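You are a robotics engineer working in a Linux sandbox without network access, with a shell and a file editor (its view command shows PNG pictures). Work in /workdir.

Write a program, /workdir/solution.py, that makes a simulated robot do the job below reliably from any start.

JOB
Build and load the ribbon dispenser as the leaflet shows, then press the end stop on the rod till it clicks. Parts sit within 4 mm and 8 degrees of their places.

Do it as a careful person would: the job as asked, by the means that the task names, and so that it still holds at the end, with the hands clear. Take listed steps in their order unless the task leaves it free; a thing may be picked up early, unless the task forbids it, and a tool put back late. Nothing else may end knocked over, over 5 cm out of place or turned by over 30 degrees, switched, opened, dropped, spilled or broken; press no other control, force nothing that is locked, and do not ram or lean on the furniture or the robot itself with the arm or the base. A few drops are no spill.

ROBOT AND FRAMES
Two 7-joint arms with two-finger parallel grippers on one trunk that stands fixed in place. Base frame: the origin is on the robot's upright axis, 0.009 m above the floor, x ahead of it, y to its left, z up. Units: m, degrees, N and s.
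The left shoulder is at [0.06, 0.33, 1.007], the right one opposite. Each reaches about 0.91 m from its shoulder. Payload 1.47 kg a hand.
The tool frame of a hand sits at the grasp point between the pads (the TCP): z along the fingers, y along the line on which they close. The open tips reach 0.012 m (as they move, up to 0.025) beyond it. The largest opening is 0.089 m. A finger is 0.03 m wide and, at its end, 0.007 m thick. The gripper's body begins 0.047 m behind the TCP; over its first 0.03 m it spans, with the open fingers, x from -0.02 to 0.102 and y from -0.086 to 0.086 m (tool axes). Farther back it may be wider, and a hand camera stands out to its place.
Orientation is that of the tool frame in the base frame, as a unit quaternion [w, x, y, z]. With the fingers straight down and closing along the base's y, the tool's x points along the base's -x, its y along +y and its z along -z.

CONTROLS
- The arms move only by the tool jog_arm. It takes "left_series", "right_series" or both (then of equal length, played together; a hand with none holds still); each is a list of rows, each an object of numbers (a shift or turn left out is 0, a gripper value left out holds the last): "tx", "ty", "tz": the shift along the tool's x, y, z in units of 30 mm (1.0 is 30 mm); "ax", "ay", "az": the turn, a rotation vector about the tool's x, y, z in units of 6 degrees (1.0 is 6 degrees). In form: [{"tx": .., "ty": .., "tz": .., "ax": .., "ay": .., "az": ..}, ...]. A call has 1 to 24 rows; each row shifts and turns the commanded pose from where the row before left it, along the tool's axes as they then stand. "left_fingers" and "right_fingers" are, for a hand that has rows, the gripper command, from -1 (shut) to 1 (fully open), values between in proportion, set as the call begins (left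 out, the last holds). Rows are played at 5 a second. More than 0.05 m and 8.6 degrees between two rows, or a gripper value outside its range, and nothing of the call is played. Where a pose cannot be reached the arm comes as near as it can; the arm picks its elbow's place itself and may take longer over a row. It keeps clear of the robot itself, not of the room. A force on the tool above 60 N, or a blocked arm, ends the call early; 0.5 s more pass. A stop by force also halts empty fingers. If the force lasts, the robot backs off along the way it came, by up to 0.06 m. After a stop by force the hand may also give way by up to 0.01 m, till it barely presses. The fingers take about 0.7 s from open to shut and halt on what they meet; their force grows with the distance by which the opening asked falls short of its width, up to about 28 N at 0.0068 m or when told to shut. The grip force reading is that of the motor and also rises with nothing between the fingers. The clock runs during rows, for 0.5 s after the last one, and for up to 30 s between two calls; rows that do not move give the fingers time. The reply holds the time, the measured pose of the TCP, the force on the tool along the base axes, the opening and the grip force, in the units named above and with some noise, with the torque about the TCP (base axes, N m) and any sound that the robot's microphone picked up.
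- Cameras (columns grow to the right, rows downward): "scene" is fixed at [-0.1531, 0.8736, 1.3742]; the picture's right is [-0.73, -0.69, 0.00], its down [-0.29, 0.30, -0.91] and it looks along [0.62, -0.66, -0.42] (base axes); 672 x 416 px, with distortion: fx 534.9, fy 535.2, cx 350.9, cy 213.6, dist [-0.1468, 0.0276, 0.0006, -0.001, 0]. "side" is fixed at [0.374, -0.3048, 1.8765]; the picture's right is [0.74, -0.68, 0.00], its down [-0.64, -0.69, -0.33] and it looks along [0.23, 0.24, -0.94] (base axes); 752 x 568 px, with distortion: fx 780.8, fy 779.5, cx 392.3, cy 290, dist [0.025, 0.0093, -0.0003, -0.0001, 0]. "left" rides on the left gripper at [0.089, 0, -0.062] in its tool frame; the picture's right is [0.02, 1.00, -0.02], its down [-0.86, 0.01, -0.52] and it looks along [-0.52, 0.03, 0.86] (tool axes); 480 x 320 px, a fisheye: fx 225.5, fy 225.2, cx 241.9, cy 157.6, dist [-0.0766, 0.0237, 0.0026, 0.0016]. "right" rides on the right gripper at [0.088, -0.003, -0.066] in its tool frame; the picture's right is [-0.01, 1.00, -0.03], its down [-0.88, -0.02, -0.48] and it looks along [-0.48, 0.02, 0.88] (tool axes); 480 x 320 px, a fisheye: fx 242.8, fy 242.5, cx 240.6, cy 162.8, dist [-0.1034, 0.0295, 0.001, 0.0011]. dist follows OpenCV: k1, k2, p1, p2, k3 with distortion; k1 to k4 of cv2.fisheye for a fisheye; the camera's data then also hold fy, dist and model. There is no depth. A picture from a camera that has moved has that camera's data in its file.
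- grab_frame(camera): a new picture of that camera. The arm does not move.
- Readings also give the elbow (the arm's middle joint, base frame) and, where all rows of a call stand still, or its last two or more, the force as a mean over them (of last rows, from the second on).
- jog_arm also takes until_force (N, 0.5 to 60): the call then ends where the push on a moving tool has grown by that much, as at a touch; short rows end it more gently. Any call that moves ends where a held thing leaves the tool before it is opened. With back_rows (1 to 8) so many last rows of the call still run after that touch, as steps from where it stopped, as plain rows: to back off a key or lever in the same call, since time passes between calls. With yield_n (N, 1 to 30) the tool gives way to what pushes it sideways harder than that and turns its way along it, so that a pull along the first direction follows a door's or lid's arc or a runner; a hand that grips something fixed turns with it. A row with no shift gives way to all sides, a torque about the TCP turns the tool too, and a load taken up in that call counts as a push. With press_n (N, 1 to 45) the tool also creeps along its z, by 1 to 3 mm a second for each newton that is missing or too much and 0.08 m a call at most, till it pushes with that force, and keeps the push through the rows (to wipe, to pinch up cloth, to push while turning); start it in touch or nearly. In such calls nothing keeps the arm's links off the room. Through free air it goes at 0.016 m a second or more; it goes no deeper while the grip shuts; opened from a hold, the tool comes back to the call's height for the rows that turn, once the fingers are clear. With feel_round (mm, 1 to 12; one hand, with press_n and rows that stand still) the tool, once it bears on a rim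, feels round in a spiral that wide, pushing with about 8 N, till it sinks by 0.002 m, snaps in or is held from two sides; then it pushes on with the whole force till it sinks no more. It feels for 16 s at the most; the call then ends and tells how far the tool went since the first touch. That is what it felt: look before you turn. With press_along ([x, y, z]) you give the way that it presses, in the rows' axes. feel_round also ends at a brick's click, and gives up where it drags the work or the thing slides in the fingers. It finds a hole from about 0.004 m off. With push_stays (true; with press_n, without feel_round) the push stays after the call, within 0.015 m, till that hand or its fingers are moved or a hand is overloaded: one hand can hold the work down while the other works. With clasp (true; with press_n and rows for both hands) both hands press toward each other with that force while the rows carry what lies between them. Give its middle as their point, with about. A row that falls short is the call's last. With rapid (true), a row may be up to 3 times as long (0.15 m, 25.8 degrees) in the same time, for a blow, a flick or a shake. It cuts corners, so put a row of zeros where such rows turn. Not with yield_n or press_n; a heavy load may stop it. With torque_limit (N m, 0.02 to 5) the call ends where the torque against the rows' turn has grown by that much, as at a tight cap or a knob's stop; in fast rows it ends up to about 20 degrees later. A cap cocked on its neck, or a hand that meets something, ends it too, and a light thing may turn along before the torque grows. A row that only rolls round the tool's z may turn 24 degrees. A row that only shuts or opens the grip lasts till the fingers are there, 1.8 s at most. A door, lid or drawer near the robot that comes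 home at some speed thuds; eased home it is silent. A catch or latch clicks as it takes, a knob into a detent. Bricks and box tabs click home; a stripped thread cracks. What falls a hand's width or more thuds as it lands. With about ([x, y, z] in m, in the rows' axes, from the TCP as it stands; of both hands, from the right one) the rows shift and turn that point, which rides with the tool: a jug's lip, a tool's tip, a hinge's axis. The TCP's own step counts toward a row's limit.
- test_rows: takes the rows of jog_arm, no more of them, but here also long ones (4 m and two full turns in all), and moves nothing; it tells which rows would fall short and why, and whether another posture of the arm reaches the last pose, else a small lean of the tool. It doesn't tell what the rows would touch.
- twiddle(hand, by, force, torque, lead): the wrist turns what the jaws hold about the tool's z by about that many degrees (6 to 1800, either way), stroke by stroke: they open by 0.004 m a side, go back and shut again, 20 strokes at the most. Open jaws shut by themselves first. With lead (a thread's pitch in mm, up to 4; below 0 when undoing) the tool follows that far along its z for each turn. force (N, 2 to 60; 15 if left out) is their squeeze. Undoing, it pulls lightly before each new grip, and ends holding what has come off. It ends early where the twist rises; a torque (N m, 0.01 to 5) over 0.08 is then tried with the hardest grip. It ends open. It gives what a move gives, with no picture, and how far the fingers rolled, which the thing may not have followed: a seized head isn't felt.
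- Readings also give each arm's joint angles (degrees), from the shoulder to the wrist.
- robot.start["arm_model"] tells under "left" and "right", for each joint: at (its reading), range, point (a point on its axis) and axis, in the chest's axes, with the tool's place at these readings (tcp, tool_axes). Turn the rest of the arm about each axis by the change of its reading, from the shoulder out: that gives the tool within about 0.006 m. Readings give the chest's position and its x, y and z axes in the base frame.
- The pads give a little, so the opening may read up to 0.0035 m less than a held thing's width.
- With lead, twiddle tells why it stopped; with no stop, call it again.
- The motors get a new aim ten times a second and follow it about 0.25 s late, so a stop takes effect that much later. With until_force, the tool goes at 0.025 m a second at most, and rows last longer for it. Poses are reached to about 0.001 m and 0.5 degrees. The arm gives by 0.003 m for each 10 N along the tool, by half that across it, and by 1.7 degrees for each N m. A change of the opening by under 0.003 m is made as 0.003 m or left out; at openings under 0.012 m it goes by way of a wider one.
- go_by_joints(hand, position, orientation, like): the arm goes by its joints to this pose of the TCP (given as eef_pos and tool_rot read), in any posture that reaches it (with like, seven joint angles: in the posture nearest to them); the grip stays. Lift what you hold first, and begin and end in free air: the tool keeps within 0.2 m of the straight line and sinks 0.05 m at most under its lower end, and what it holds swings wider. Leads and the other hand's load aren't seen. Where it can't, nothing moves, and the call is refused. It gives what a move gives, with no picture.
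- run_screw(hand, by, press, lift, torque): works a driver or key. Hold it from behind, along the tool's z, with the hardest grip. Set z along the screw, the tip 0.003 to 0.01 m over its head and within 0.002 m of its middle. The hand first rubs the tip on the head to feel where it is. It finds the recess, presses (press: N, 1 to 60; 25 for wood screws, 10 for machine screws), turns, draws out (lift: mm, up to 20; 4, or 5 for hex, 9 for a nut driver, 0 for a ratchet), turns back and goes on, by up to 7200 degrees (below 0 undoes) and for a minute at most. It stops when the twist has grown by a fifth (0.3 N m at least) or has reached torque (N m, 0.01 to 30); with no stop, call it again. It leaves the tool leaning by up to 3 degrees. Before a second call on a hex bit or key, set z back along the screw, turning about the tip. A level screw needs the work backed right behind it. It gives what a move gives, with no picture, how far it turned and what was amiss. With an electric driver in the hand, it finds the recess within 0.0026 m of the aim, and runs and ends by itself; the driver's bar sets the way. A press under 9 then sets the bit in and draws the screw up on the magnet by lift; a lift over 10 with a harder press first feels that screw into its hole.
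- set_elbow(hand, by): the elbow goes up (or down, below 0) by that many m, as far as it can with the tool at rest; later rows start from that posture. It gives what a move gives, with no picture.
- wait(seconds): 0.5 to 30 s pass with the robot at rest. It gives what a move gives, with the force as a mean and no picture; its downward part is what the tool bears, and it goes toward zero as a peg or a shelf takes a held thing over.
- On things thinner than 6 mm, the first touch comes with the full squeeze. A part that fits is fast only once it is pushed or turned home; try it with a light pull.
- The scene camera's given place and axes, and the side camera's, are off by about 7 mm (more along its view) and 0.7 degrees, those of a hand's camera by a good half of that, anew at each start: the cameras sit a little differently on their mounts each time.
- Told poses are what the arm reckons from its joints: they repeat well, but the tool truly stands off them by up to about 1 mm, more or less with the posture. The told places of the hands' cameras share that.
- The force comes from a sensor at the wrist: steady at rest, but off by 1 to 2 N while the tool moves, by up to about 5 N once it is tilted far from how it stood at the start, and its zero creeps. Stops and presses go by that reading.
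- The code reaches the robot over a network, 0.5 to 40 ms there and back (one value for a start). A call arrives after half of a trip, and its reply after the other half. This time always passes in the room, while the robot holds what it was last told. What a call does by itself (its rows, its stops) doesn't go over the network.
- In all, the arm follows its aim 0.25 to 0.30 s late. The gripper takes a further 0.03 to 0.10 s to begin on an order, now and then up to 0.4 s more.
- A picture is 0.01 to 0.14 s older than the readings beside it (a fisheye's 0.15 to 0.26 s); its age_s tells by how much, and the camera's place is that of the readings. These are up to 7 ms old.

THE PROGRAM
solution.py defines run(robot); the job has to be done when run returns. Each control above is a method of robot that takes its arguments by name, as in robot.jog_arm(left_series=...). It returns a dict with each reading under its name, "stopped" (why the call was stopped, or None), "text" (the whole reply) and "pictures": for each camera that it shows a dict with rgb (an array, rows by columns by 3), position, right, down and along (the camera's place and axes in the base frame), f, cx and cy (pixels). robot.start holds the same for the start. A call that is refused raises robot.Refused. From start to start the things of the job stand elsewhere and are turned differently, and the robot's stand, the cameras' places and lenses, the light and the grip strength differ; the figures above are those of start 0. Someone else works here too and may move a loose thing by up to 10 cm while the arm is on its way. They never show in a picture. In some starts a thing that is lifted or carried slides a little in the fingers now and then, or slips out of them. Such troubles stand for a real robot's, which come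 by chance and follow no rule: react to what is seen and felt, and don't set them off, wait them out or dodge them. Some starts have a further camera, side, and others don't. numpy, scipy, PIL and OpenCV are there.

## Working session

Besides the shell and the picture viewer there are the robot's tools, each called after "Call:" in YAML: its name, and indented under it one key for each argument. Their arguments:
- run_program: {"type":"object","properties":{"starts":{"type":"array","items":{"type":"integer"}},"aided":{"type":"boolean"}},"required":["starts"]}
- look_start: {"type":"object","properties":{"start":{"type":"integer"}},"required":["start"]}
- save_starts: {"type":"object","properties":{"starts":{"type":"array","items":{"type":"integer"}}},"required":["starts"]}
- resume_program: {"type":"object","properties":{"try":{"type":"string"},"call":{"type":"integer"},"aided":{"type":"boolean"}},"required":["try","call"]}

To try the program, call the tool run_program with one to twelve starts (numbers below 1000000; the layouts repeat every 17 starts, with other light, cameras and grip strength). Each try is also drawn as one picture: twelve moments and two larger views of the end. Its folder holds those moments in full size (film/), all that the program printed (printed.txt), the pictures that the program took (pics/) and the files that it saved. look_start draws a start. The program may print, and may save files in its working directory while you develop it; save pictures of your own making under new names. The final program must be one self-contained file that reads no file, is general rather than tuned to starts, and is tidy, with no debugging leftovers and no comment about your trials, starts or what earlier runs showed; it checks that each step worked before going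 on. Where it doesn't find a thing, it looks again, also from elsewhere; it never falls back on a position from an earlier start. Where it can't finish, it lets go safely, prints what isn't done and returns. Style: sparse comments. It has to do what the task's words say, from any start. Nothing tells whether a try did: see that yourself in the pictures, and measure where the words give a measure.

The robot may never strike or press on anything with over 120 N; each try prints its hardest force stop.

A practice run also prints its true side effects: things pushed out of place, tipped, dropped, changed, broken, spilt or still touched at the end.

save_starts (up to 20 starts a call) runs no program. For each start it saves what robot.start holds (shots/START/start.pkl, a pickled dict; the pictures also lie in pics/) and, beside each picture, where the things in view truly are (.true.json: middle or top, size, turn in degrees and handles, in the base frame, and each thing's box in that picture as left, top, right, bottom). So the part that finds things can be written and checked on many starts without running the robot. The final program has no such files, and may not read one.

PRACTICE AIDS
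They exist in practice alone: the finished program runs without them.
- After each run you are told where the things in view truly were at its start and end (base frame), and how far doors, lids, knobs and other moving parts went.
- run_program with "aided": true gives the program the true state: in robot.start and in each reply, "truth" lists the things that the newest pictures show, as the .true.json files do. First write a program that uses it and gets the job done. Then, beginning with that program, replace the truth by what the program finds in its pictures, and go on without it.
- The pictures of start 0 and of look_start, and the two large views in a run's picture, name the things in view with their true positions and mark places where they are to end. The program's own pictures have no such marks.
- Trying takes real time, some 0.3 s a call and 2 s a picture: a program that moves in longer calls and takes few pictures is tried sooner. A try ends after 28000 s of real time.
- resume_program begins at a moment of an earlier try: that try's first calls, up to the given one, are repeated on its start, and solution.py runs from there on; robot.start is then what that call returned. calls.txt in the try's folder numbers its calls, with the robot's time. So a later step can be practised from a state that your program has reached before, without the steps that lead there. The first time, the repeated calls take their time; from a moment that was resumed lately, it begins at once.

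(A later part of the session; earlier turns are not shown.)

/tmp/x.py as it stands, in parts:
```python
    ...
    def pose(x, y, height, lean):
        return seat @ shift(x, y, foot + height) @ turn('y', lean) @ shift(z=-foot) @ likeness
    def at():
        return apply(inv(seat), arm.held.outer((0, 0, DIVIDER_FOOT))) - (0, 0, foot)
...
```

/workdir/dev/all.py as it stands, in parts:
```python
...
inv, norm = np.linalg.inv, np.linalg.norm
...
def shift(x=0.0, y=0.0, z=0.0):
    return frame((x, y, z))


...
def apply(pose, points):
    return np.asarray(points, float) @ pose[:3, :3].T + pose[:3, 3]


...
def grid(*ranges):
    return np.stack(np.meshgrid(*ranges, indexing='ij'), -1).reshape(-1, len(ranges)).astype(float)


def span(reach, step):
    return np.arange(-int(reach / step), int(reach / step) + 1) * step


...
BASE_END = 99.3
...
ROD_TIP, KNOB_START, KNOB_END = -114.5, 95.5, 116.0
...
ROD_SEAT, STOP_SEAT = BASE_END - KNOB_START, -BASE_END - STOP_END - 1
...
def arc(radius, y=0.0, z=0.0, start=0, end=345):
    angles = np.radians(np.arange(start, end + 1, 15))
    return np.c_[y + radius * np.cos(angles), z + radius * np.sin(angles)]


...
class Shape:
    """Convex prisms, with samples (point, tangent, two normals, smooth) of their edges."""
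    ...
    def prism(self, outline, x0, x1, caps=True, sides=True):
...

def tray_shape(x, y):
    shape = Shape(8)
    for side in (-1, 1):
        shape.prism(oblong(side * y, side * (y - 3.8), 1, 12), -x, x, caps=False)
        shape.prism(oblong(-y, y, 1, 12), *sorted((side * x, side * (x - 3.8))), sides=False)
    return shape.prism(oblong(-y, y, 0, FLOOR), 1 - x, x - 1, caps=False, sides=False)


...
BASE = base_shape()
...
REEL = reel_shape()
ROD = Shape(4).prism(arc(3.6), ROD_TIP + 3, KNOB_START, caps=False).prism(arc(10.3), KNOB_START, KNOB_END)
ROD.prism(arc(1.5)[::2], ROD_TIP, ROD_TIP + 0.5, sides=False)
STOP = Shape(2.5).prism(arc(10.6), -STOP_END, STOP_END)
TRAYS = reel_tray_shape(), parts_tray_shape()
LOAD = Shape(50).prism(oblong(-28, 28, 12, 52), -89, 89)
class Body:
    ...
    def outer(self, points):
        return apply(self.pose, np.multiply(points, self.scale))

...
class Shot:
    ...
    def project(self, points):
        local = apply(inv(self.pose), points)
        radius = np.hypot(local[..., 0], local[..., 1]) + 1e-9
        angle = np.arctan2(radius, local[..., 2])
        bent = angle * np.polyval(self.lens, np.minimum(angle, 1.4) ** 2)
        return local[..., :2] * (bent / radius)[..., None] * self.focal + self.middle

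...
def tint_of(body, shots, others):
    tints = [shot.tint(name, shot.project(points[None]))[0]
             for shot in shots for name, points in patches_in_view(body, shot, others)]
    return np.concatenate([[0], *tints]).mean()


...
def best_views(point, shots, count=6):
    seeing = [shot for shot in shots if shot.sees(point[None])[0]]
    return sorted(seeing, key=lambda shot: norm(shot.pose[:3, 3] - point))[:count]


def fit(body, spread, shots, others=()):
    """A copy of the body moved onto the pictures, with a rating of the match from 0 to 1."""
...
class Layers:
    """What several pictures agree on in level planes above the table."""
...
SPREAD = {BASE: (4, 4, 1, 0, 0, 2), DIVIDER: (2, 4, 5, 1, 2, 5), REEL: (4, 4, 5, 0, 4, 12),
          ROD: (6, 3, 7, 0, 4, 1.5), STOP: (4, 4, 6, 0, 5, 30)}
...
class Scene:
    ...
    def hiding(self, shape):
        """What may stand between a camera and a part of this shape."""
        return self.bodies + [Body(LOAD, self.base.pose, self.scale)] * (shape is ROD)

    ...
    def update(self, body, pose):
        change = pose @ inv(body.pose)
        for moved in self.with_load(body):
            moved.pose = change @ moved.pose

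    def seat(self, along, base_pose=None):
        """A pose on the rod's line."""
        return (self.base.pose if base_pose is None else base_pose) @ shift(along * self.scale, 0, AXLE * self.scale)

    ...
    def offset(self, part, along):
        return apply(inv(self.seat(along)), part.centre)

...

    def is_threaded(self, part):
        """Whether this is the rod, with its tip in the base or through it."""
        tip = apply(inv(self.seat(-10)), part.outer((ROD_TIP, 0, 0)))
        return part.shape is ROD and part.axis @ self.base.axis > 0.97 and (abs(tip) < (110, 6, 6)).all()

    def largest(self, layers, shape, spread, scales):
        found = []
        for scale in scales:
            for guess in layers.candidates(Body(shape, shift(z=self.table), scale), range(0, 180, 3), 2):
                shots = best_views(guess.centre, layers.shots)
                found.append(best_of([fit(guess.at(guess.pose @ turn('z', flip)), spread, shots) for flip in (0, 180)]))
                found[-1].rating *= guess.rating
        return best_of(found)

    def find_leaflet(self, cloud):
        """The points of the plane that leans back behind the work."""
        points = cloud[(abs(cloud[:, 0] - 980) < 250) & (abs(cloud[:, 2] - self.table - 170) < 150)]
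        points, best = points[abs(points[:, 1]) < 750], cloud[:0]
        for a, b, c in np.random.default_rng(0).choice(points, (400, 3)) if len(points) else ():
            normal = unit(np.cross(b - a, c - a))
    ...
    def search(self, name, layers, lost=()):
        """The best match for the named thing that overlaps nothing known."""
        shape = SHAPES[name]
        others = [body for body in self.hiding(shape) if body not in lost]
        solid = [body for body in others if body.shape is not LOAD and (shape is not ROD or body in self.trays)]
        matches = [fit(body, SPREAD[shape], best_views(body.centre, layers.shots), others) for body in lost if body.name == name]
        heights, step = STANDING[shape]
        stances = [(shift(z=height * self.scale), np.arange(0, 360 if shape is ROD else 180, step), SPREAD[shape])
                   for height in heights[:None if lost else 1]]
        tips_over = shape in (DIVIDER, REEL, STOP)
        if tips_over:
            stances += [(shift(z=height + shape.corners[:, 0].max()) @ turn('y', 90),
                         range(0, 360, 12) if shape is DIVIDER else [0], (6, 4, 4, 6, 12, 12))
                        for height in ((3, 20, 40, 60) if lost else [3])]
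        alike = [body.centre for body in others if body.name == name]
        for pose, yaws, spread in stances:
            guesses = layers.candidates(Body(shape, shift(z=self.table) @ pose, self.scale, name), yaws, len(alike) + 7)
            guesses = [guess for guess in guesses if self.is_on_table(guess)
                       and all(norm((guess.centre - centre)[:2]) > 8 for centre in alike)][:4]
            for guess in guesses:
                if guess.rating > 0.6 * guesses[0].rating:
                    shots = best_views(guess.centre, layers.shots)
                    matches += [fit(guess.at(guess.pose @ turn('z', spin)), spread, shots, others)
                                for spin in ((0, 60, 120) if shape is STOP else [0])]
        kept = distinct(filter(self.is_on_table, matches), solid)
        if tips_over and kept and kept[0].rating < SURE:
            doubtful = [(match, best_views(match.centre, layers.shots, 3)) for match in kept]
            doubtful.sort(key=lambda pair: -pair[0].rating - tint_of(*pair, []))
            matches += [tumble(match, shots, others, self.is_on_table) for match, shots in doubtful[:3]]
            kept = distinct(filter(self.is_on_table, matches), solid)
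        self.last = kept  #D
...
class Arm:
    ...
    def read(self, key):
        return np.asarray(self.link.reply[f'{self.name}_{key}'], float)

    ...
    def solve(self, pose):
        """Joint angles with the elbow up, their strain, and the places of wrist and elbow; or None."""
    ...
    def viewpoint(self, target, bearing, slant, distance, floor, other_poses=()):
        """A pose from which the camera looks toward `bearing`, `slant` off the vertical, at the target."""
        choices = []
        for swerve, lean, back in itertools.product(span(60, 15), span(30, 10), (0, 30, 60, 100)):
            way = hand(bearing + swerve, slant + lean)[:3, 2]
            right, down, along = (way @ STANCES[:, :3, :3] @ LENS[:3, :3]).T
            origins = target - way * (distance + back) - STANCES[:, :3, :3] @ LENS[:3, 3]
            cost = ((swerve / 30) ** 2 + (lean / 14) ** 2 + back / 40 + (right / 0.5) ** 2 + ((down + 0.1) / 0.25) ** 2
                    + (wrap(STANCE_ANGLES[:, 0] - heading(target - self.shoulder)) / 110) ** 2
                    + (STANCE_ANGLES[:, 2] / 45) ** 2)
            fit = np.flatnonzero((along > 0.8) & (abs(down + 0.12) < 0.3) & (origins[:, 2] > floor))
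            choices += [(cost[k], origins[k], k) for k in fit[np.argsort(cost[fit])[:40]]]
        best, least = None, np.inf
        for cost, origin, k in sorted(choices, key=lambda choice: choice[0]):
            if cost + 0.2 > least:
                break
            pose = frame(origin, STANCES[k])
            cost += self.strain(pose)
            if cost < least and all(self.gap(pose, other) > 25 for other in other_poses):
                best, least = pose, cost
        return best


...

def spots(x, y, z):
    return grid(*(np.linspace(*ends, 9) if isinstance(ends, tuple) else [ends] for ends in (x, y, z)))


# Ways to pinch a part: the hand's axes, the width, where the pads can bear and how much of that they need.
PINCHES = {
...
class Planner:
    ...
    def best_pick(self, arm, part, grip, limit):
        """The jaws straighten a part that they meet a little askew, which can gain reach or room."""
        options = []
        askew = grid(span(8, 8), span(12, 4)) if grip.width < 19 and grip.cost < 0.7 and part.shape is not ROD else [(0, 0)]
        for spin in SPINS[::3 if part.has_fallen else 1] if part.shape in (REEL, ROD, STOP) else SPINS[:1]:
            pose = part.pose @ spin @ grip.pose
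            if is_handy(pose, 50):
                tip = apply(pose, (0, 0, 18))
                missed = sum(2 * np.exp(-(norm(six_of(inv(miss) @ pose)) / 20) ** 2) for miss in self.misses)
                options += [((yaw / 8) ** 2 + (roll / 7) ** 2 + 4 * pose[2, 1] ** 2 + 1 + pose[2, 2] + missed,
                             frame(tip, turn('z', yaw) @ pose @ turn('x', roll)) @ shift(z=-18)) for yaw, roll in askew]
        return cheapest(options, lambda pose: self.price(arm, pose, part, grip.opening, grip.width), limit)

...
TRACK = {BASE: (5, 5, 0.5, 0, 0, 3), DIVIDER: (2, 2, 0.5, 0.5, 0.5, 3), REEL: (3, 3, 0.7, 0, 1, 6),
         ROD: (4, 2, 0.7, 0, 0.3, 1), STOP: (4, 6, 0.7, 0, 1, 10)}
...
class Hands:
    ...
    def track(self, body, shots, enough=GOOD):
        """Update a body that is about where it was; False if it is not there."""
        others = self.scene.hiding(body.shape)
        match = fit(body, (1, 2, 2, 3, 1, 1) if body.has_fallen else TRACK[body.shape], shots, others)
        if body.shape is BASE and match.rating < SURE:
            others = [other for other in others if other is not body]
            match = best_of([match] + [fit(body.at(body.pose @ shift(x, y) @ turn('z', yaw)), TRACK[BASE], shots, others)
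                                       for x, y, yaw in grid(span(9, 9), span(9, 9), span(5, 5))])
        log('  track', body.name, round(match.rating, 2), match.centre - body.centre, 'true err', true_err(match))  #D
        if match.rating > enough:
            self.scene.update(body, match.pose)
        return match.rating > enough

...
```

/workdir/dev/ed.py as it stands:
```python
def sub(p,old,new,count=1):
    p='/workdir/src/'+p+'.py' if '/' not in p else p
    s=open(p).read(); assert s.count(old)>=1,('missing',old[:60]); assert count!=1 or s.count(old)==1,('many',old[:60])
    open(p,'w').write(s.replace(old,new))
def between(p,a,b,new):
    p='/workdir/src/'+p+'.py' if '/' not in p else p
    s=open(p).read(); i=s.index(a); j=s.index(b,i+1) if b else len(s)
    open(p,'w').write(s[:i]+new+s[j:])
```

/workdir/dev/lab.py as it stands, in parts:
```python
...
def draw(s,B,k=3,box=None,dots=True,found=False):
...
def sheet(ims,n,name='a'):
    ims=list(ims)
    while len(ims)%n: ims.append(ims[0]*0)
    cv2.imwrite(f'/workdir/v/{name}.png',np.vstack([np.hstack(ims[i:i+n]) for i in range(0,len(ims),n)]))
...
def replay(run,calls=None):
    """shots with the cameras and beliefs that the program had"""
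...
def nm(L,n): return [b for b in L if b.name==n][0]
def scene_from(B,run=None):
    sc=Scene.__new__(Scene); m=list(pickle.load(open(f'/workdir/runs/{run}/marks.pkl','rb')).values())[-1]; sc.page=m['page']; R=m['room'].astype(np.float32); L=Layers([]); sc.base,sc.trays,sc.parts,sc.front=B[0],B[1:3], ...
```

```bash
cd /workdir; cat src/90_job.py; cat dev/rec.py dev/build.sh dev/ed.py dev/lg.sh
```

```text
# ---------------------------------------------------------------- the job

ATTEMPTS = 7
ROD_START = BASE_END - ROD_TIP + 8
FINGER_BACK = 16.5


class Job(Hands):
    def __init__(self, robot):
        super().__init__(Link(robot))
        self.order, self.site, self.inspected, self.clicked = [], np.eye(4), False, False

    def survey(self):
        """Find the table, the leaflet and the parts, first from afar and then from close by."""
        shots, close = self.look_over(), []
        self.map_scene(shots)
        first = self.nearest_arm(self.scene.trays[0].centre)
        for tray, arm in zip(self.scene.trays, (first, first.other)):
            close.append(self.look_round(tray.centre + UP * 20, 240, arm))
            shots += close[-1] + self.look_at_leaflet(arm, (30, 15), (130, -15))
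        self.map_scene(shots)
        self.scene.learn_colours(shots)
        order = self.read_leaflet(shots)
        self.count_parts([Layers(views, tray.centre) for views, tray in zip(close, self.scene.trays)], Layers(shots))
        self.order = order

    def map_scene(self, shots):
        scene = Scene(calibrate(shots, [arm.camera for arm in self.link.arms]), shots)
        log('scene', round(scene.table, 1), round(scene.scale, 3), true_err(scene.base), [round(b.rating, 2) for b in scene.bodies], len(scene.leaflet))  #D
        self.scene, self.planner, self.link.page = scene, Planner(self.link, scene), scene.page

    def look_at_leaflet(self, arm, *views):
        return sum((self.look(arm, apply(self.link.page, (along, 120, 0)), bearing, 50, 270) for along, bearing in views), [])

    def read_leaflet(self, shots):
        order, sure = read_order(self.link.page, shots)
        for arm in self.link.arms:
            if not sure:
                log('unsure', order)  #D
                order, sure = read_order(self.link.page, self.look_at_leaflet(arm, (0, 0), (80, 0), (160, 0)))
        log('order', order, sure)  #D
        if not sure:
            raise Trouble('the leaflet could not be read')
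        return order

    def count_parts(self, trays, everywhere):
        scene = self.scene
        for name in (*HUES, *['divider'] * len(SLOTS), 'rod', 'stop'):
            part = scene.search(name, trays[name not in HUES])
            if part.rating < GOOD:
                part = best_of([part, scene.search(name, everywhere)])
            log(' ', name, [round(m.rating, 2) for m in scene.last[:2]], true_err(part), part.axis[2].round(2))  #D
            part.lost = part.rating < GOOD
            scene.parts.append(part)

    def find_way_round(self, body, faces, distance, measure, threshold):
        """Turn a thing's frame so that its mark is on the first of two opposite faces."""
        def outward(face):
            return unit((body.outer(face) - body.centre) * (1, 1, 0))

        views = sorted(itertools.product(faces, self.link.arms),
                       key=lambda view: norm(body.centre + 150 * outward(view[0]) - view[1].shoulder))
        for slant, (face, arm) in itertools.product((50, 65), views):
            shots = self.look(arm, body.outer(face), heading(-outward(face)), slant, distance)
            if shots and not self.track(body, shots):
                self.find_again(body)
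                continue
            darker = measure(body, face, shots, [other for other in self.scene.bodies if other is not body])
            log('  mark', body.name, face, arm.name, darker)  #D
            if darker is not None and abs(darker / threshold - 1) > 0.35:
                body.pose = body.pose @ turn('z', 180 * ((darker > threshold) != (face == faces[0])))
                body.way_known = True
                return
        raise Trouble(f'it was not seen which way round the {body.name} lies')

    def place_base(self):
        """Stand the base, label to the front, where both arms reach it well."""
        base, planner = self.scene.base, self.planner

        def good_places():
            if not base.way_known:
                self.find_way_round(base, [(0, -35.5, 19), (0, 35.5, 19)], 220, label_contrast, 0.11)
            places = planner.base_places()[:12]
            log('  place', [(round(c, 2), p[:2, 3], round(heading(p[:3, 0]))) for c, p in places[:2]], 'now', base.centre, round(heading(base.axis)), round(planner.work_strain(base.pose), 2))  #D
            if not places:
                raise Trouble('no place was found for the base')
            return places

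        def make_plan():
            places = good_places()
            swing = wrap(heading(places[0][1][:3, 0]) - heading(base.axis))
            plans = (planner.plan(base, [(cost, pose @ turn('z', short)) for cost, pose in places], fitting_grips(base))
                     for short in (0, -swing / 2, 180 - swing / 2))
            return next((plan for plan in plans if plan is not NO_PLAN), NO_PLAN)

        enough = planner.work_strain(good_places()[0][1]) + (4 if self.scene.fitted else 1)
        if base.axis[1] < 0 and planner.work_strain(base.pose) < enough:
            self.site = base.pose
        else:
            plan = self.take(base, make_plan)
            self.set_down(plan.arm, plan.goal)
            base.way_known = False

    def pick_up(self, part, seat, arms, choose):
        def make_plan():
            if part.shape is STOP and not (part.way_known or part.has_fallen):
                self.find_way_round(part, [(STOP_END, 0, 0), (-STOP_END, 0, 0)], 190, hole_contrast, 0.22)
            return choose(part, seat, arms)

        return self.take(part, make_plan)

    def fetch(self, part, along, arms=None):
        """Get a part into a hand that can fit it, by way of the table where need be."""
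        for _ in range(4):
            seat = self.scene.seat(along)
            plan = self.pick_up(part, seat, arms, self.planner.next_move)
            if norm((plan.goal - seat)[:3, 3]) < 1:
                return plan.arm, inv(seat) @ plan.goal
            self.set_down(plan.arm, plan.goal)
        raise Trouble(f'the {part.name} could not be brought within reach')

    def leave(self, arm, along, margin=8.0):
        """Let go of a part at its seat and see that it stays there."""
        scene, part = self.scene, arm.held
        self.release(arm, margin)
        if part.shape is REEL:
            part.pose = scene.seat(along)
        self.check(arm, part)
        log('  seated?', part.name, scene.offset(part, along), round(np.degrees(np.arccos(min(1, abs(part.axis @ scene.base.axis)))), 1))  #D
        if not scene.is_seated(part, along):
            raise Trouble(f'the {part.name} did not stay in its place')

    def fit_divider(self, along):
        scene = self.scene

        def effort(part):
            if scene.base.distance(part.outer(DIVIDER.skin)).min() < 30 and part.centre[2] > scene.table + 35:
                return 0.0
            return min(self.planner.fitting(part, scene.seat(along), None).cost, 20) + norm(scene.offset(part, 0)) / 100

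        loose = [part for part in scene.named('divider') if not any(scene.is_seated(part, slot) for slot in SLOTS)]
        arm, likeness = self.fetch(min(loose, key=effort), along)
        for sweep in (1.8, -2.5, 3, -3.5, 2):
            seat = scene.seat(along) @ likeness
            self.carry(arm, seat, 35)
            if self.watch(arm, seat[:3, 3] + UP * 20, [(65, 55, 240)], [seat]) and self.slot_in(arm, along, likeness, sweep):
                return self.leave(arm, along)
        raise Trouble('the divider did not go into its slot')

    def slot_in(self, arm, along, likeness, sweep):
        """Lean the divider, draw its lower edge over the slot till it catches, right it and push it home."""
        seat, foot = self.scene.seat(along), DIVIDER_FOOT * self.scene.scale

        def pose(x, height, lean):
            return seat @ shift(x, 0, foot + height) @ turn('y', lean) @ shift(z=-foot) @ likeness

        def height():
            return apply(inv(seat), arm.held.outer((0, 0, DIVIDER_FOOT)))[2] - foot

        lean = 10 * np.sign(sweep)
        self.guide(arm, pose(0, max(height(), 30), 0))
        self.guide(arm, pose(-sweep, 24, lean))
        self.guide(arm, pose(-sweep, 11, lean), 2, until_force=3)
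        touch = height()
        self.guide(arm, pose(0.8 * sweep, touch - 2, lean), 1.5)
        self.guide(arm, pose(0.8 * sweep, touch - 3.5, 0), 1.5)
        self.guide(arm, pose(0.8 * sweep, -4, 0), 3, until_force=8)
        log('  slot', round(touch, 1), round(height(), 1), arm.read('contact_force'))  #D
        if height() < 2.5:
            return True
        self.guide(arm, pose(0, 35, 0))
        return False

    def load_reel(self, reel, along):
        scene = self.scene
        arm, likeness = self.fetch(reel, along)
        for _ in range(3):
            seat = scene.seat(along) @ likeness
            self.carry(arm, seat, 48)
            if not self.watch(arm, seat[:3, 3] + UP * 25, [(65, 55, 240)], [seat]):
                continue
            seat = scene.seat(along) @ likeness
            arm.settle(shift(z=48) @ seat @ inv(arm.hold))
            if not self.guide(arm, shift(z=10) @ seat, until_force=4):
                self.guide(arm, seat, 2, until_force=3)
            log('  lowered', scene.offset(reel, along), arm.read('contact_force'))  #D
            if scene.offset(reel, along)[2] < 10:
                arm.move(shift(z=1) @ arm.aim)
                return self.leave(arm, along, 5)
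            self.guide(arm, shift(z=50) @ seat)
        raise Trouble(f'the {reel.name} reel did not go into its bay')

    def inspect(self):
        """Look the whole dispenser over with both cameras."""
        scene, shots = self.scene, []
        for arm in self.link.arms:
            shots += self.look(arm, scene.seat(-30 * arm.side)[:3, 3], heading(scene.base.axis) + 90 - 35 * arm.side, 35, 220)
        for body in scene.with_load(scene.base):
            if not self.track(body, shots, 0.8 * GOOD):
                self.find_again(body)
        log('  inspected', [(p.name, scene.offset(p, 0)) for p in scene.fitted])  #D

    def stand_by(self, choices, opening, gap):
        """Stand each hand `gap` outward of the easiest of its poses at an end of the base; returns those poses."""
        poses, standing = {}, {}
        for arm, options in choices.items():
            outward = frame(self.scene.base.axis * -arm.side * gap)
            poses[arm] = min(options, key=lambda pose: self.planner.price(arm, outward @ pose, None, opening))
            standing[arm] = outward @ poses[arm]
            self.travel(arm, shift(z=LIFT) @ standing[arm], opening)
            arm.fingers(opening)
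        for arm, pose in standing.items():
            self.confirm(arm, shift(z=LIFT) @ pose)
            if arm.move(pose, 10, until_force=5):
                raise Trouble(f'the {arm.name} hand met something beside the base')
        return poses

    def line_up(self, arm, start):
        """Bring the held part onto the rod's line."""
        if norm(self.scene.offset(arm.held, 0)[1:]) > 8 and not self.scene.is_threaded(arm.held):
            self.carry(arm, start, 30)
        self.guide(arm, start, until_force=4)

    def thread_rod(self, rod, stop):
        scene, (left, right) = self.scene, self.link.arms
        if abs(scene.offset(stop, 0)[1]) < 35:
            plan = self.pick_up(stop, scene.seat(STOP_SEAT), [left], self.planner.relay)
            self.set_down(plan.arm, plan.goal)
        _, likeness = self.fetch(rod, ROD_SEAT, [right])
        for y, z in ((0, 0), (0, 0), (0, 2), (0, -2), (2, 0), (-2, 0)):
            self.line_up(right, scene.seat(ROD_START) @ likeness)
            seen = self.watch(right, scene.seat(BASE_END + 10)[:3, 3], [(30, 10, 200), (-5, 65, 200)])
            if seen and self.push_through(rod, shift(0, y, z) @ likeness):
                return self.leave(right, ROD_SEAT)
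        raise Trouble('the rod did not go through the holes')

    def push_through(self, rod, likeness):
        """Slide the rod home while the left hand backs the base; draw it out again if it jams."""
        scene, (left, right) = self.scene, self.link.arms
        wall, entry = scene.seat(-BASE_END) @ shift(-16), scene.seat(BASE_END)
        straddling = [wall @ turn('x', roll) @ hand(180) @ shift(z=-15) for roll in (0, 10, 20)]
        left.move(self.stand_by({left: straddling}, 28, 8)[left], 3, until_force=3)
        right.settle(scene.seat(ROD_START) @ likeness @ inv(right.hold))
        for axis, angle in (('y', 0), ('y', 0.8), ('y', -0.8), ('z', 0.8), ('z', -0.8)):
            slant = entry @ turn(axis, angle) @ inv(entry)
            if angle:
                self.guide(right, slant @ scene.seat(scene.offset(rod, 0)[0] / scene.scale + 8) @ likeness)
            self.guide(right, slant @ scene.seat(ROD_SEAT - 4) @ likeness, until_force=6)
            short = scene.offset(rod, ROD_SEAT)[0]
            log('  pushed', scene.offset(rod, ROD_SEAT), right.read('contact_force'), left.read('contact_force'))  #D
            if not 3 < short < 195:
                break
        if short > 3:
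            self.guide(right, scene.seat(ROD_START) @ likeness)
        left.move(frame(scene.base.axis * -25) @ left.aim, 10)
        left.move(shift(z=LIFT) @ left.aim)
        return short <= 3

    def press_poses(self, arm, along):
        """Poses in which the back of the shut fingers lies across the rod's line."""
        place = self.scene.seat(along) @ shift(-FINGER_BACK * arm.side)
        return [place @ hand(90, tilt) @ shift(z=-8) for tilt in (10, 20, 30)]

    def fit_stop(self, stop):
        scene, left = self.scene, self.link.left
        _, likeness = self.fetch(stop, STOP_SEAT, [left])
        self.link.sounds.clear()
        for y, z in ((0, 0), (0, -2), (0, 2), (2, 0), (-2, 0)):
            start = scene.seat(STOP_SEAT - 25)
            self.line_up(left, start @ likeness)
            if self.watch(left, start[:3, 3], [(35, 60, 200)]) and self.slide_on(stop, shift(0, y, z - 0.7) @ likeness):
                return self.leave(left, STOP_SEAT)
        stop.way_known = False
        raise Trouble('the end stop did not go onto the rod')

    def slide_on(self, stop, likeness):
        """Push the end stop over the rod's tip while the right hand backs the knob."""
        scene, (left, right) = self.scene, self.link.arms
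        backing = self.stand_by({right: self.press_poses(right, ROD_SEAT + KNOB_END)}, 0, 15)[right]
        right.move(backing, 3, until_force=3)
        left.settle(scene.seat(STOP_SEAT - 18) @ likeness @ inv(left.hold))
        left.move(frame(scene.base.axis * 30) @ left.aim, 3, until_force=7)
        self.check_grip(left)
        short = (right.pose - backing)[:3, 3] @ scene.base.axis - scene.offset(stop, STOP_SEAT)[0]
        log('  slid', round(short, 1), scene.offset(stop, STOP_SEAT), right.read('contact_force'), left.read('contact_force'))  #D
        right.move(frame(scene.base.axis * 15) @ right.aim, 3)
        if short > 7:
            self.guide(left, scene.seat(STOP_SEAT - 25) @ likeness)
        return short <= 7

    def press(self):
        """Squeeze the end stop and the knob between the backs of both hands till the stop clicks."""
        scene, link, axis = self.scene, self.link, self.scene.base.axis
        ends = {link.left: STOP_SEAT - STOP_END, link.right: ROD_SEAT + KNOB_END}
        poses = self.stand_by({arm: self.press_poses(arm, along) for arm, along in ends.items()}, 0, 18)
        standing = {arm: arm.aim for arm in link.arms}
        for _ in range(24):
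            stopped = link.follow({arm: [frame(axis * arm.side * step) @ arm.aim for step in (1.5, 3)] for arm in link.arms})
            force = min(-arm.side * arm.read('contact_force') @ axis for arm in link.arms)
            overrun = sum(arm.side * (arm.pose - poses[arm])[:3, 3] @ axis for arm in link.arms)
            self.clicked = any(word in sound for sound in link.sounds for word in ('snap', 'click'))
            if force > 2 or self.clicked: log('  press', round(force, 1), round(overrun, 1))  #D
            if self.clicked or stopped or force > 45 or overrun > 12:
                break
        link.follow({arm: [frame((standing[arm] - arm.aim)[:3, 3] * share) @ arm.aim for share in np.arange(1, 21) / 20]
                     for arm in link.arms})
        link.follow({arm: [shift(z=LIFT * share) @ arm.aim for share in np.arange(1, 6) / 5] for arm in link.arms})
        if not self.clicked:
            raise Trouble('the end stop did not click')

    def loading_steps(self):
        scene = self.scene
        for number, along in enumerate(SLOTS, 1):
            if not any(scene.is_seated(part, along) for part in scene.named('divider')):
                yield f'fitting divider {number}', self.fit_divider, along
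        for colour, along in zip(self.order, BAYS):
            if not scene.is_seated(reel := scene.named(colour)[0], along):
                yield f'loading the {colour} reel', self.load_reel, reel, along

    def remaining(self):
        """The steps that are still to be done, in their order: title, method and arguments."""
        if not self.order:
            yield 'the whole job', self.survey
            return
        scene = self.scene
        rod, stop = scene.named('rod')[0], scene.named('stop')[0]
        for body in scene.bodies:
            if body.lost:
                yield f'finding the {body.name}', self.find_again, body
        if not self.clicked and norm(six_of(inv(self.site) @ scene.base.pose)) > 20:
            yield 'setting the base', self.place_base
        if not self.clicked and not scene.is_threaded(rod):
            yield from self.loading_steps()
        if not self.inspected:
            yield 'checking the dispenser', self.inspect
        if not self.clicked:
            if not scene.is_seated(stop, STOP_SEAT):
                if not scene.is_seated(rod, ROD_SEAT):
                    yield 'threading the rod', self.thread_rod, rod, stop
                yield 'putting on the end stop', self.fit_stop, stop
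            yield 'pressing the end stop home', self.press

    def run(self):
        attempts, trouble = collections.Counter(), None
        while (step := next(self.remaining(), None)) and attempts[step[0]] < ATTEMPTS:
            title, method, *arguments = step
            attempts[title] += 1
            self.inspected = False
            try:
                log('==', title)  #D
                method(*arguments)
                if method == self.inspect:
                    self.inspected, attempts[title] = True, 0
            except (Trouble, ArithmeticError, LookupError, TypeError, ValueError, cv2.error) as error:
                log('TROUBLE', error, '' if isinstance(error, Trouble) else traceback.format_exc())  #D
                trouble = error
                with contextlib.suppress(Trouble):
                    self.let_go()
        for arm in self.link.arms:
            with contextlib.suppress(Trouble):
                self.go_home(arm)
        if step:
            print(f'Not done: {", ".join(title for title, *_ in self.remaining())}. Last trouble: {trouble}.')
        elif amiss := [title for title, *_ in self.loading_steps()]:
            print(f'Not done well enough: {", ".join(amiss)}.')


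def run(robot):
    Job(robot).run()
import pickle, time, traceback
np.set_printoptions(precision=1, suppress=True, linewidth=250, legacy='1.25')
_log = open('log.txt', 'w'); REC = None
def log(*a):
    print(REC.n if REC else '', *a, file=_log, flush=True)
    if REC and a[0] in ('==', ' take'): REC.tag = str(a[1])[:12]
    if REC and a[0] == '==' and REC.job.order:
        j = REC.job; sc = j.scene
        REC.marks[REC.n] = dict(B=[(b.name, b.pose, b.scale) for b in sc.bodies], flags=[(b.way_known, b.lost) for b in sc.bodies], title=a[1], front=sc.front, state=(j.site, j.clicked), order=j.order, page=j.link.page,
            table=sc.table, room=np.minimum(sc.dbg, 255).astype(np.uint8), arms=[(a.camera.pose, a.camera.white, a.camera.wood, a.aim) for a in j.link.arms])
def true_err(b):
    key = {'base': 'dispenser base', 'rod': 'dispenser rod', 'stop': 'end stop', 'divider': 'divider'}.get(b.name, b.name + ' ribbon reel')
    c = b.outer({'base': (0, 0, 27.9), 'divider': (0, 0, -6.45), 'rod': (2, 0, 0), 'stop': (-1.2, 0, 0)}.get(b.name, (0, 0, 0)))
    for s in REC.shots[::-1][:25]:
        T = [c - np.array(t['centre']) * 1000 for t in s['truth'] or [] if t['name'] == key]
        if T and (b.name != 'divider' or min(map(norm, T)) < 12): return min(T, key=norm)
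class Rec:
    def __init__(s, robot):
        s.robot, s.start, s.Refused, s.shots, s.last, s.tag, s.n = robot, robot.start, robot.Refused, [], robot.start, '', 0; s.marks = {}
    def __getattr__(s, name):
        def call(**a):
            r = getattr(s.robot, name)(**a)
            s.n += 1
            if name == 'grab_frame':
                d = dict(r['pictures'][a['camera']]); d.update(cam=a['camera'], tag=s.tag, truth=r.get('truth'), call=s.n,
                    read={k: v for k, v in s.last.items() if k not in ('pictures', 'text', 'truth')})
                sc = s.job.scene
                d['belief'] = [(b.name, b.pose, b.scale) for b in sc.bodies] if sc else []
                d['cams'] = {a.name: (a.camera.pose, a.camera.white, a.camera.wood) for a in s.job.link.arms}
                s.shots.append(d)
            else:
                s.last = r
                x = [k for k in r if 'reach' in k or 'approached' in k]
                if r.get('heard'): x.append(r['heard'])
                if r['stopped'] and 'as much as was asked' not in r['stopped']: x.append(r['stopped'])
                if x: log('  !', name, x)
            return r
        return call
def run(robot):
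    global REC
    REC = Rec(robot); t = time.time()
    try:
        REC.job = Job(REC)
        if 'MARK' in globals(): restore(REC.job)
        REC.job.run()
    except Exception:
        log(traceback.format_exc()); print('CRASH')
    finally:
        log('END', REC.job.clicked, 'robot', round(REC.last['time']), 'real', round(time.time() - t), 'cpu', round(time.process_time())); pickle.dump(REC.shots, open('shots.pkl', 'wb')); pickle.dump(REC.marks, open('marks.pkl', 'wb'))
def restore(j):
    import base64, zlib
    m = pickle.loads(zlib.decompress(base64.b64decode(MARK))); sc = j.scene = Scene.__new__(Scene); REC.n = m['n']
    B = [Body(SHAPES[n] if n else TRAYS[k - 1], p, s, n) for k, (n, p, s) in enumerate(m['B'])]
    sc.base, sc.trays, sc.parts, sc.table, sc.scale, sc.dbg = B[0], B[1:3], B[3:], m['table'], B[0].scale, m['room'].astype(np.float32)
    sc.front, sc.page = m['front'], m['page']; j.site, j.clicked = m['state']; j.inspected = 'check' not in m['title']
    for b, f in zip(B, m['flags']): b.way_known, b.lost = f
    L = Layers([]); sc.room = lambda p: sample(sc.dbg, L.cells(p)[None])[0]
    j.order, j.link.page, j.planner = m['order'], m['page'], Planner(j.link, sc)
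    for a, x in zip(j.link.arms, m['arms']): a.camera.pose, a.camera.white, a.camera.wood, a.aim = x
cd /workdir
if [ "$1" = final ]; then cat src/*.py | grep -v '#D$' > solution.py; else cat src/*.py dev/rec.py $1 > solution.py; fi
python -m py_compile solution.py && wc -l solution.py
def sub(p,old,new,count=1):
    p='/workdir/src/'+p+'.py' if '/' not in p else p
    s=open(p).read(); assert s.count(old)>=1,('missing',old[:60]); assert count!=1 or s.count(old)==1,('many',old[:60])
    open(p,'w').write(s.replace(old,new))
def between(p,a,b,new):
    p='/workdir/src/'+p+'.py' if '/' not in p else p
    s=open(p).read(); i=s.index(a); j=s.index(b,i+1) if b else len(s)
    open(p,'w').write(s[:i]+new+s[j:])
# lg.sh RUN FROM TO [grep -v pattern]
awk -v a=$2 -v b=$3 '$1+0>=a && $1+0<=b' /workdir/runs/$1/log.txt | sed 's/array//g; s/np.float64//g; s/true err/te/; s/  */ /g; s/\[ /[/g; s/ \]/]/g' | grep -Ev "${4:-zzzz}" | cut -c1-${W:-170}
```

```bash
cd /workdir; cat dev/lab.py; cat dev/resume.py; cat dev/show.py; cat /tmp/t3.py
```

```text
import glob,pickle,time,sys
def log(*a): print(*a)
def true_err(b): return None
exec(compile(''.join(open(f).read() for f in sorted(glob.glob('/workdir/src/*.py'))),'/workdir/dev/all.py','exec'))
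open('/workdir/dev/all.py','w').write(''.join(open(f).read() for f in sorted(glob.glob('/workdir/src/*.py'))))
np.set_printoptions(precision=2,suppress=True,linewidth=170)
cv2.setNumThreads(1)
def tcp_of(r,h):
    q=r[h+'_tool_rot']; return frame(np.array(r[h+'_eef_pos'])*1000,Rotation.from_quat([*q[1:],q[0]]).as_matrix())
_g={}
def gshape(w):
    w=round(w)
    if w not in _g: _g[w]=gripper_shape(w)
    return _g[w]
def load(run,idx=None):
    D=pickle.load(open(f'/workdir/runs/{run}/shots.pkl','rb')); cams={h:Camera() for h in('left','right')}; S=[]
    for i,d in enumerate(D):
        if idx is not None and i not in idx: continue
        s=Shot(d,cams[d['cam']],[Body(gshape(d['read'][h+'_gripper_width']*1000),tcp_of(d['read'],h)) for h in cams]); s.d=d; s.i=i; s.tag=d['tag']; S.append(s)
    return S,cams
def truth_bodies(S):
    out=[]
    T=[t for s in S for t in s.d['truth'] or []]; sc=[t['size'][0]/.198 for t in T if t['name']=='dispenser base']; sc=sc[0] if sc else 1
    for t in T:
        b=truth_body(t,sc)
        if b and not any(o.name==b.name and (b.name!='divider' or norm(o.centre-b.centre)<8) for o in out): out.append(b)
    return out
def truth_body(t,sc):
    c=np.array(t['centre'])*1000.; n=t['name']; y=t['yaw']; z0=t['foot_top_z'][0]*1000
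    if n=='dispenser base': b=Body(BASE,frame([c[0],c[1],(z0+c[2]-28*sc)/2],turn('z',y)),sc,'base')
    elif n=='divider': b=Body(DIVIDER,frame(c+[0,0,-(DIVIDER_FOOT+DIVIDER_TOP)/2*sc],turn('z',y)),sc,'divider')
    elif 'ribbon' in n: b=Body(REEL,frame(c,turn('z',y)),sc,n.split()[0])
    elif n=='dispenser rod': b=Body(ROD,frame(c,turn('z',y)),sc,'rod')
    elif n=='end stop': b=Body(STOP,frame(c,turn('z',y)),sc,'stop')
    elif 'tray' in n: b=Body(TRAYS[n!='reel tray'],frame([c[0],c[1],z0],turn('z',y)),sc,n)
    else: return None
    b.t=t; return b
def draw(s,B,k=3,box=None,dots=True,found=False):
    im=cv2.resize(s.rgb[:,:,::-1],None,fx=k,fy=k,interpolation=cv2.INTER_CUBIC); allp=[]
    for b in B:
        p,t=s.outline(b,[o for o in B if o is not b])
        if len(p)==0: continue
        uv=s.project(p); allp.append(uv)
        if dots:
            for u in (uv+.5)*k-.5: cv2.circle(im,(int(round(u[0])),int(round(u[1]))),1,(255,0,0),-1)
    if box:
        c=(np.vstack(allp[:1]).min(0)+np.vstack(allp[:1]).max(0))/2*k if allp else np.array([240,160])*k
        im=cv2.getRectSubPix(im,box,(float(int(c[0]))+.5,float(int(c[1]))+.5))
    cv2.putText(im,f'{getattr(s,"i","")} {getattr(s,"tag","")}',(4,16),0,.5,(0,0,255),1)
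    return im
def sheet(ims,n,name='a'):
    ims=list(ims)
    while len(ims)%n: ims.append(ims[0]*0)
    cv2.imwrite(f'/workdir/v/{name}.png',np.vstack([np.hstack(ims[i:i+n]) for i in range(0,len(ims),n)]))
R12=[f'012_start{n}' for n in (20,21,22,23,24,25,26,27,28,29,32,35)]
R13=['013_start21','013_start26','013_start27']
def survey(run):
    S,cams=load(run,list(range(13))+[15,16,17,21] if run[:3]=='012' else list(range(25)))
    f=f'/tmp/cal_{run}.pkl'
    try: P,cloud=pickle.load(open(f,'rb'))
    except Exception: cloud=calibrate(S,list(cams.values())); P=[c.pose for c in cams.values()]; pickle.dump((P,cloud),open(f,'wb'))
    for c,p in zip(cams.values(),P): c.pose=p
    return S,cams,cloud
def scene_of(run):
    S,cams,cloud=survey(run); f=f'/tmp/sc_{run}.pkl'
    try:
        d=pickle.load(open(f,'rb')); sc=Scene.__new__(Scene); sc.parts=[]; sc.base=Body(BASE,*d[0],'base'); sc.trays=[Body(s,*x) for s,x in zip(TRAYS,d[1:])]; sc.table=sc.base.centre[2]; sc.scale=sc.base.scale; sc.leaflet=sc.find_leaflet(cloud); sc.front=(0,400); sc.page=leaflet_frame(sc.leaflet,sc.table)
    except FileNotFoundError:
        sc=Scene(cloud,[s for s in S if s.tag=='survey']); pickle.dump([(b.pose,b.scale) for b in sc.bodies],open(f,'wb'))
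    sc.learn_colours(S); return S,cams,sc
def replay(run,calls=None):
    """shots with the cameras and beliefs that the program had"""
    D=pickle.load(open(f'/workdir/runs/{run}/shots.pkl','rb')); S=[]; cams={h:Camera() for h in('left','right')}
    for h,c in cams.items(): c.pose,c.white,c.wood=D[-1]['cams'][h]
    shapes={**SHAPES}
    for i,d in enumerate(D):
        if calls is not None and not any(a<=d['call']<=b for a,b in [c if isinstance(c,tuple) else (c,c) for c in calls]): continue
        s=Shot(d,cams[d['cam']],[Body(gshape(d['read'][h+'_gripper_width']*1000),tcp_of(d['read'],h)) for h in cams]); s.d=d; s.i=d['call']; s.tag=d['tag']
        s.B=[Body(shapes[n] if n else TRAYS[k-1],p,sc,n) for k,(n,p,sc) in enumerate(d['belief'])]
        s.T=[b for b in (truth_body(t,s.B[0].scale if s.B else 1) for t in d['truth'] or []) if b]
        s.tcp=tcp_of(d['read'],d['cam']); S.append(s)
    return S
def nm(L,n): return [b for b in L if b.name==n][0]
def scene_from(B,run=None):
    sc=Scene.__new__(Scene); m=list(pickle.load(open(f'/workdir/runs/{run}/marks.pkl','rb')).values())[-1]; sc.page=m['page']; R=m['room'].astype(np.float32); L=Layers([]); sc.base,sc.trays,sc.parts,sc.front=B[0],B[1:3],B[3:],(0,400); sc.table=B[0].centre[2]; sc.scale=B[0].scale; sc.room=lambda p:sample(R,L.cells(p)[None])[0]; sc.front=m.get('front',(0,400)); return sc
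"""python dev/resume.py RUN [CALL]: builds solution.py that continues from that checkpoint"""
import sys,pickle,zlib,base64,os
M=pickle.load(open(f'/workdir/runs/{sys.argv[1]}/marks.pkl','rb')); print({k:m['title'][-10:] for k,m in M.items()}) if len(sys.argv)<3 else 0
n=int(sys.argv[2]); m=M[n]; m['n']=n
open('/tmp/mark.py','w').write('MARK = %r\n'%base64.b64encode(zlib.compress(pickle.dumps(m))).decode()+(open(sys.argv[3]).read() if len(sys.argv)>3 else ''))
os.system('bash /workdir/dev/build.sh /tmp/mark.py')
"""python dev/show.py RUN scale ncols a-b c ...  (pictures by call number, beliefs drawn with d)"""
exec(open('/workdir/dev/lab.py').read())
dots='d' in sys.argv; A=[a for a in sys.argv[4:] if a!='d']
S=replay(sys.argv[1],[tuple(map(int,a.split('-'))) if '-' in a else int(a) for a in A])
sheet([draw(s,s.B if dots else [],float(sys.argv[2])) for s in S],int(sys.argv[3])); print([s.i for s in S])
exec(open('/workdir/dev/lab.py').read())
import types
run='016_start0'
S=replay(run,[(310,338)])[-3:]; sc=scene_from(S[0].B,run)
job=Job(types.SimpleNamespace(start=S[0].d['read'])); job.scene=sc; link=job.link; link.page=sc.page; P=job.planner=Planner(link,sc)
def show(tag,f):
    t=time.time(); p=f()
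    print(tag,round(time.time()-t,1),'s',None if p is NO_PLAN else (round(p.cost,2),p.arm.name,round(p.grip.width),np.degrees(np.arcsin(p.pick[2,:2])),p.goal[:3,3],p.goal[2,:3]))
T=[b for s in S for b in s.T if b.name=='divider']
p=max(sc.named('divider'),key=lambda p:0 if p in sc.fitted else min(norm(p.centre-b.centre) for b in T))
p.pose=sc.search('divider',Layers(S,p.centre),[p]).pose
for d in sc.named('divider'):
    if d not in sc.fitted: show(f'div {d.axis[2]:.1f}',lambda:P.next_move(d,sc.seat(0),None))
for c in ('red','blue'): show(c,lambda:P.next_move(sc.named(c)[0],sc.seat(46),None))
rod,stop=sc.named('rod')[0],sc.named('stop')[0]
for k in range(2):
    show('rod',lambda:P.next_move(rod,sc.seat(ROD_SEAT),[link.right])); rod.pose=rod.pose@turn('z',180)
    show('stop',lambda:P.next_move(stop,sc.seat(STOP_SEAT),[link.left])); stop.pose=stop.pose@turn('z',180)
show('rod relay',lambda:P.relay(rod,sc.seat(ROD_SEAT),[link.right]))
stop.pose=stop.pose@shift(0,30,0)@turn('y',90); show('stop fallen',lambda:P.next_move(stop,sc.seat(STOP_SEAT),[link.left]))
r=sc.named('red')[0]; r.pose=sc.trays[0].pose@shift(0,0,FLOOR+8.7)@turn('y',90); show('reel flat',lambda:P.next_move(r,sc.seat(46),None))
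t=time.time(); pl=P.base_places(); print(len(pl),[(round(c,2),q[:2,3],round(heading(q[:3,0]))) for c,q in pl[:3]],time.time()-t)
show('base',lambda:P.plan(sc.base,pl[:12],fitting_grips(sc.base)))
job.order=list(HUES); print([s[0] for s in job.remaining()])
```

```bash
cd /workdir; cat > /tmp/e1.py <<'EOF'
exec(open('/workdir/dev/ed.py').read())
sub('20_shapes','''def tray_shape(x, y):''','''def rod_shape():
    shape = Shape(1.3).prism(arc(10.3), KNOB_START, KNOB_END).prism(arc(1.5)[::2], ROD_TIP, ROD_TIP + 0.5, sides=False)
    shape.step = 3
    return shape.prism(arc(3.6), ROD_TIP + 3, KNOB_START, caps=False)


def tray_shape(x, y):''')
between('20_shapes','ROD = Shape(4)','STOP = Shape','ROD = rod_shape()\n')
between('50_scene','    def is_threaded','    def largest','''    def is_threaded(self, part):
        """Whether this is the rod, with some of its shaft in the base."""
        shaft = apply(inv(self.seat(0)), part.outer(spots((ROD_TIP, KNOB_START), 0, 0)))
        return part.shape is ROD and part.axis @ self.base.axis > 0.97 and (abs(shaft) < (BASE_END, 6, 6)).all(1).any()

    def match(self, body, spread, shots, others):
        """Fit a thing to the pictures; a rod that reaches far into the base can only lie in its holes."""
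        def is_deep():
            return body.shape is ROD and body.axis @ self.base.axis > 0.97 and (abs(self.offset(body, 0)) < (60, 14, 14)).all()

        if not is_deep():
            body = fit(body, spread, shots, others)
        if is_deep():
            along = max(self.offset(body, 0)[0] / self.scale, ROD_SEAT)
            body = fit(body.at(self.seat(along)), (5, 0.7, 0.7, 0, 0.1, 0.1), shots, [
                other for other in others if other.shape is not ROD])
        return body

''')
sub('50_scene','''        matches = [fit(body, SPREAD[shape], best_views(body.centre, layers.shots), others) for body in lost if body.name == name]
''','''        likely = [body for body in lost if body.name == name]
        likely += [body.at(self.seat(ROD_SEAT)) for body in likely if shape is ROD]
        matches = [self.match(body, SPREAD[shape], best_views(body.centre, layers.shots), others) for body in likely]
''')
sub('50_scene','matches += [fit(guess.at(guess.pose','matches += [self.match(guess.at(guess.pose')
sub('80_hands','match = fit(body, (1, 2, 2, 3, 1, 1)','match = self.scene.match(body, (1, 2, 2, 3, 1, 1)')
sub('70_plan','''def spots(x, y, z):
    return grid(*(np.linspace(*ends, 9) if isinstance(ends, tuple) else [ends] for ends in (x, y, z)))


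''','')
sub('10_geom','''def span(reach, step):''','''def spots(x, y, z):
    return grid(*(np.linspace(*ends, 9) if isinstance(ends, tuple) else [ends] for ends in (x, y, z)))


def span(reach, step):''')
sub('70_plan','if grip.width < 19 and grip.cost < 0.7 and part.shape is not ROD else','if part.shape is REEL and grip.width < 19 and grip.cost < 0.7 else')
sub('70_plan','The jaws straighten a part that','The jaws straighten a reel that')
sub('60_arm','if cost < least and all(self.gap','if cost < least and self.solve(pose)[2][2] > floor and all(self.gap')
EOF
python /tmp/e1.py
for r in 0 1 2 4 14; do echo == $r; grep -n -E "pushed|track rod|review rod" runs/017_start$r/log.txt | sed 's/array//g; s/np.float64//g; s/  */ /g' | cut -d: -f2 | awk '/pushed/{p=1} p' | head -5 | cut -c1-110; done
```

```text
== 0
704 pushed [197.8 0.6 -0.8] [-0.1 0.4 -1. ] [ 0.6 2.9 -0.3]
729 pushed [ 0.2 -0.8 -0.8] [ 0.3 -4.9 1.4] [0. 0.1 0. ]
737 track rod 0.29 [-1.5 -2.6 0.8] true err [-2.8 -0.1 -0.2]
753 review rod [(0.58, ([624.3, 35.5, 741.1]), 0.1), (0.42, ([669.5, 203.5, 720. ]), -0.1), (0.38, ([591.9, -8
789 review rod [(0.58, ([620.6, 35.5, 747.6]), -0.0), (0.48, ([522.1, 547.9, 719.6]), 0.0), (0.37, ([ 601.3, -
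== 1
571 pushed [-1.4 0.2 -1. ] [-0.4 -3.1 0.1] [-0.2 1.2 -0.5]
579 track rod 0.51 [ 1.2 -2.4 -0.8] true err [ 0.5 -0.1 -1.1]
589 track rod 0.48 [-0.1 -0.3 0.1] true err [ 1.3 -0.8 -1.4]
636 track rod 0.4 [-1.7 0.2 1.1] true err [-0.7 1.1 -0. ]
673 track rod 0.37 [-1.4 -0.3 0.6] true err [-1.6 -0.3 0.6]
== 2
524 pushed [-2.3 1.3 -0.8] [-0.2 -4.4 0.3] [-0.5 3.6 0.2]
532 track rod 0.54 [-0.2 -4.9 0.1] true err [-0.5 -0.6 1.3]
542 track rod 0.59 [ 0.4 -0.1 0.2] true err [-1. -0.5 1. ]
590 track rod 0.4 [-0.4 -0.4 0.3] true err [-0.5 0.9 1.1]
622 track rod 0.45 [-1.5 0. 0.6] true err [-1.6 -0.1 1.9]
== 4
492 pushed [15.8 2.1 0.2] [-0.5 0. -2.7] [ 0.3 0.6 -0.5]
494 pushed [-3.6 1.8 1.1] [-0.5 -0.5 -3. ] [ 0.4 0.9 -0.2]
502 track rod 0.33 [-3.4 -3.4 0.2] true err [0.8 0.7 4.6]
517 review rod [(0.37, ([581.8, -21. , 752.5]), -0.0), (0.23, ([570.6, 65.4, 724.4]), -0.0), (0.17, ([522.8, 3
555 review rod [(0.44, ([580.7, -22. , 749.2]), -0.0), (0.34, ([595.2, 496.6, 745.8]), 0.0), (0.13, ([523. , 1
== 14
520 pushed [-1.6 -0.5 -0.3] [-0.6 -2.8 -0.4] [0.9 1.6 1.1]
528 track rod 0.43 [-0.1 -3.5 -0.4] true err [ 1. -0.3 1.2]
542 review rod [(0.52, ([618.4, -71.2, 761.1]), 0.0), (0.36, ([508.8, -36.8, 724.3]), 0.0), (0.36, ([ 499.4, -
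580 review rod [(0.58, ([620.2, -71.6, 759.8]), 0.0), (0.31, ([ 496.6, -104.3, 755.1]), 0.0), (0.3, ([ 493.7, 
593 review rod [(0.44, ([616.8, -71.4, 764.5]), -0.0), (0.41, ([ 486.3, -165. , 740.4]), 0.0), (0.34, ([ 507.1
```

```bash
cd /workdir; cat > /tmp/t4.py <<'EOF'
exec(open('/workdir/dev/lab.py').read())
ims=[]
for run,calls in (('017_start0',[737]),('017_start1',[579]),('017_start1',[(630,636)]),('017_start1',[(665,673)]),('017_start2',[532]),('017_start2',[(583,590)]),('017_start4',[502]),('017_start14',[528])):
    S=replay(run,calls); sc=scene_from(S[-1].B,run); rod=nm(sc.parts,'rod')
    b=fit(sc.base,TRACK[BASE],S,sc.bodies); sc.update(sc.base,b.pose)
    m=sc.match(rod,TRACK[ROD],S,sc.hiding(ROD))
    wrong=[round(sc.match(rod.at(rod.pose@shift(k)),TRACK[ROD],S,sc.hiding(ROD)).rating,2) for k in (12,25,40)]
    print(run,len(S),round(m.rating,2),sc.offset(m,ROD_SEAT),round(tint_of(m,S,[o for o in sc.hiding(ROD) if o is not rod]),2),wrong)
    for s in S[-1:]: ims.append(cv2.getRectSubPix(draw(s,[m]+[o for o in sc.hiding(ROD) if o is not rod and o.shape in (BASE,LOAD,STOP)],4),(300,300),tuple(map(float,s.project(m.outer((105,0,0)))*4))))
sheet(ims,4)
for run,calls in (('017_start0',[(738,753)]),('017_start4',[(503,517)]),('017_start14',[(529,542)]),('017_start14',[(581,593)])):
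    S=replay(run,calls); sc=scene_from(S[-1].B,run); rod=nm(sc.parts,'rod'); t=time.time()
    m=sc.search('rod',Layers(S,rod.centre),[rod]); print(run,[(round(k.rating,2),sc.offset(k,ROD_SEAT)) for k in sc.last[:2]],round(time.time()-t,1))
EOF
python /tmp/t4.py
```

```text
017_start0 1 0.39 [1.3  1.   0.24] 0.46 [np.float64(0.26), np.float64(0.12), np.float64(0.09)]
017_start1 1 0.56 [ 0.2   0.49 -0.62] 0.61 [np.float64(0.55), np.float64(0.14), np.float64(0.1)]
017_start1 2 0.49 [-0.22 -0.63  0.83] 0.46 [np.float64(0.3), np.float64(0.2), np.float64(0.1)]
017_start1 2 0.45 [ 0.82 -0.94 -0.67] 0.43 [np.float64(0.41), np.float64(0.17), np.float64(0.12)]
017_start2 1 0.67 [ 0.16  0.63 -0.88] 0.63 [np.float64(0.42), np.float64(0.26), np.float64(0.11)]
017_start2 2 0.49 [ 0.12 -0.44  0.82] 0.47 [np.float64(0.21), np.float64(0.24), np.float64(0.07)]
017_start4 1 0.42 [ 0.7  -0.91 -0.17] 0.16 [np.float64(0.42), np.float64(0.16), np.float64(0.06)]
017_start14 1 0.53 [ 0.31 -0.38 -0.74] 0.45 [np.float64(0.33), np.float64(0.21), np.float64(0.07)]
017_start0 [(np.float64(0.56), array([ 1.95,  0.33, -0.53])), (np.float64(0.43), array([-170.51,   47.3 ,  -26.67]))] 1.8
017_start4 [(np.float64(0.38), array([ 1.69, -1.13, -1.03])), (np.float64(0.22), array([-74.12, -40.78, -30.34]))] 2.0
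017_start14 [(np.float64(0.53), array([ 0.48, -0.42, -0.7 ])), (np.float64(0.36), array([  55.69, -116.66,  -19.21]))] 1.9
017_start14 [(np.float64(0.56), array([-0.02, -0.3 , -0.91])), (np.float64(0.38), array([  71.39, -122.73,   -0.12]))] 1.8
```

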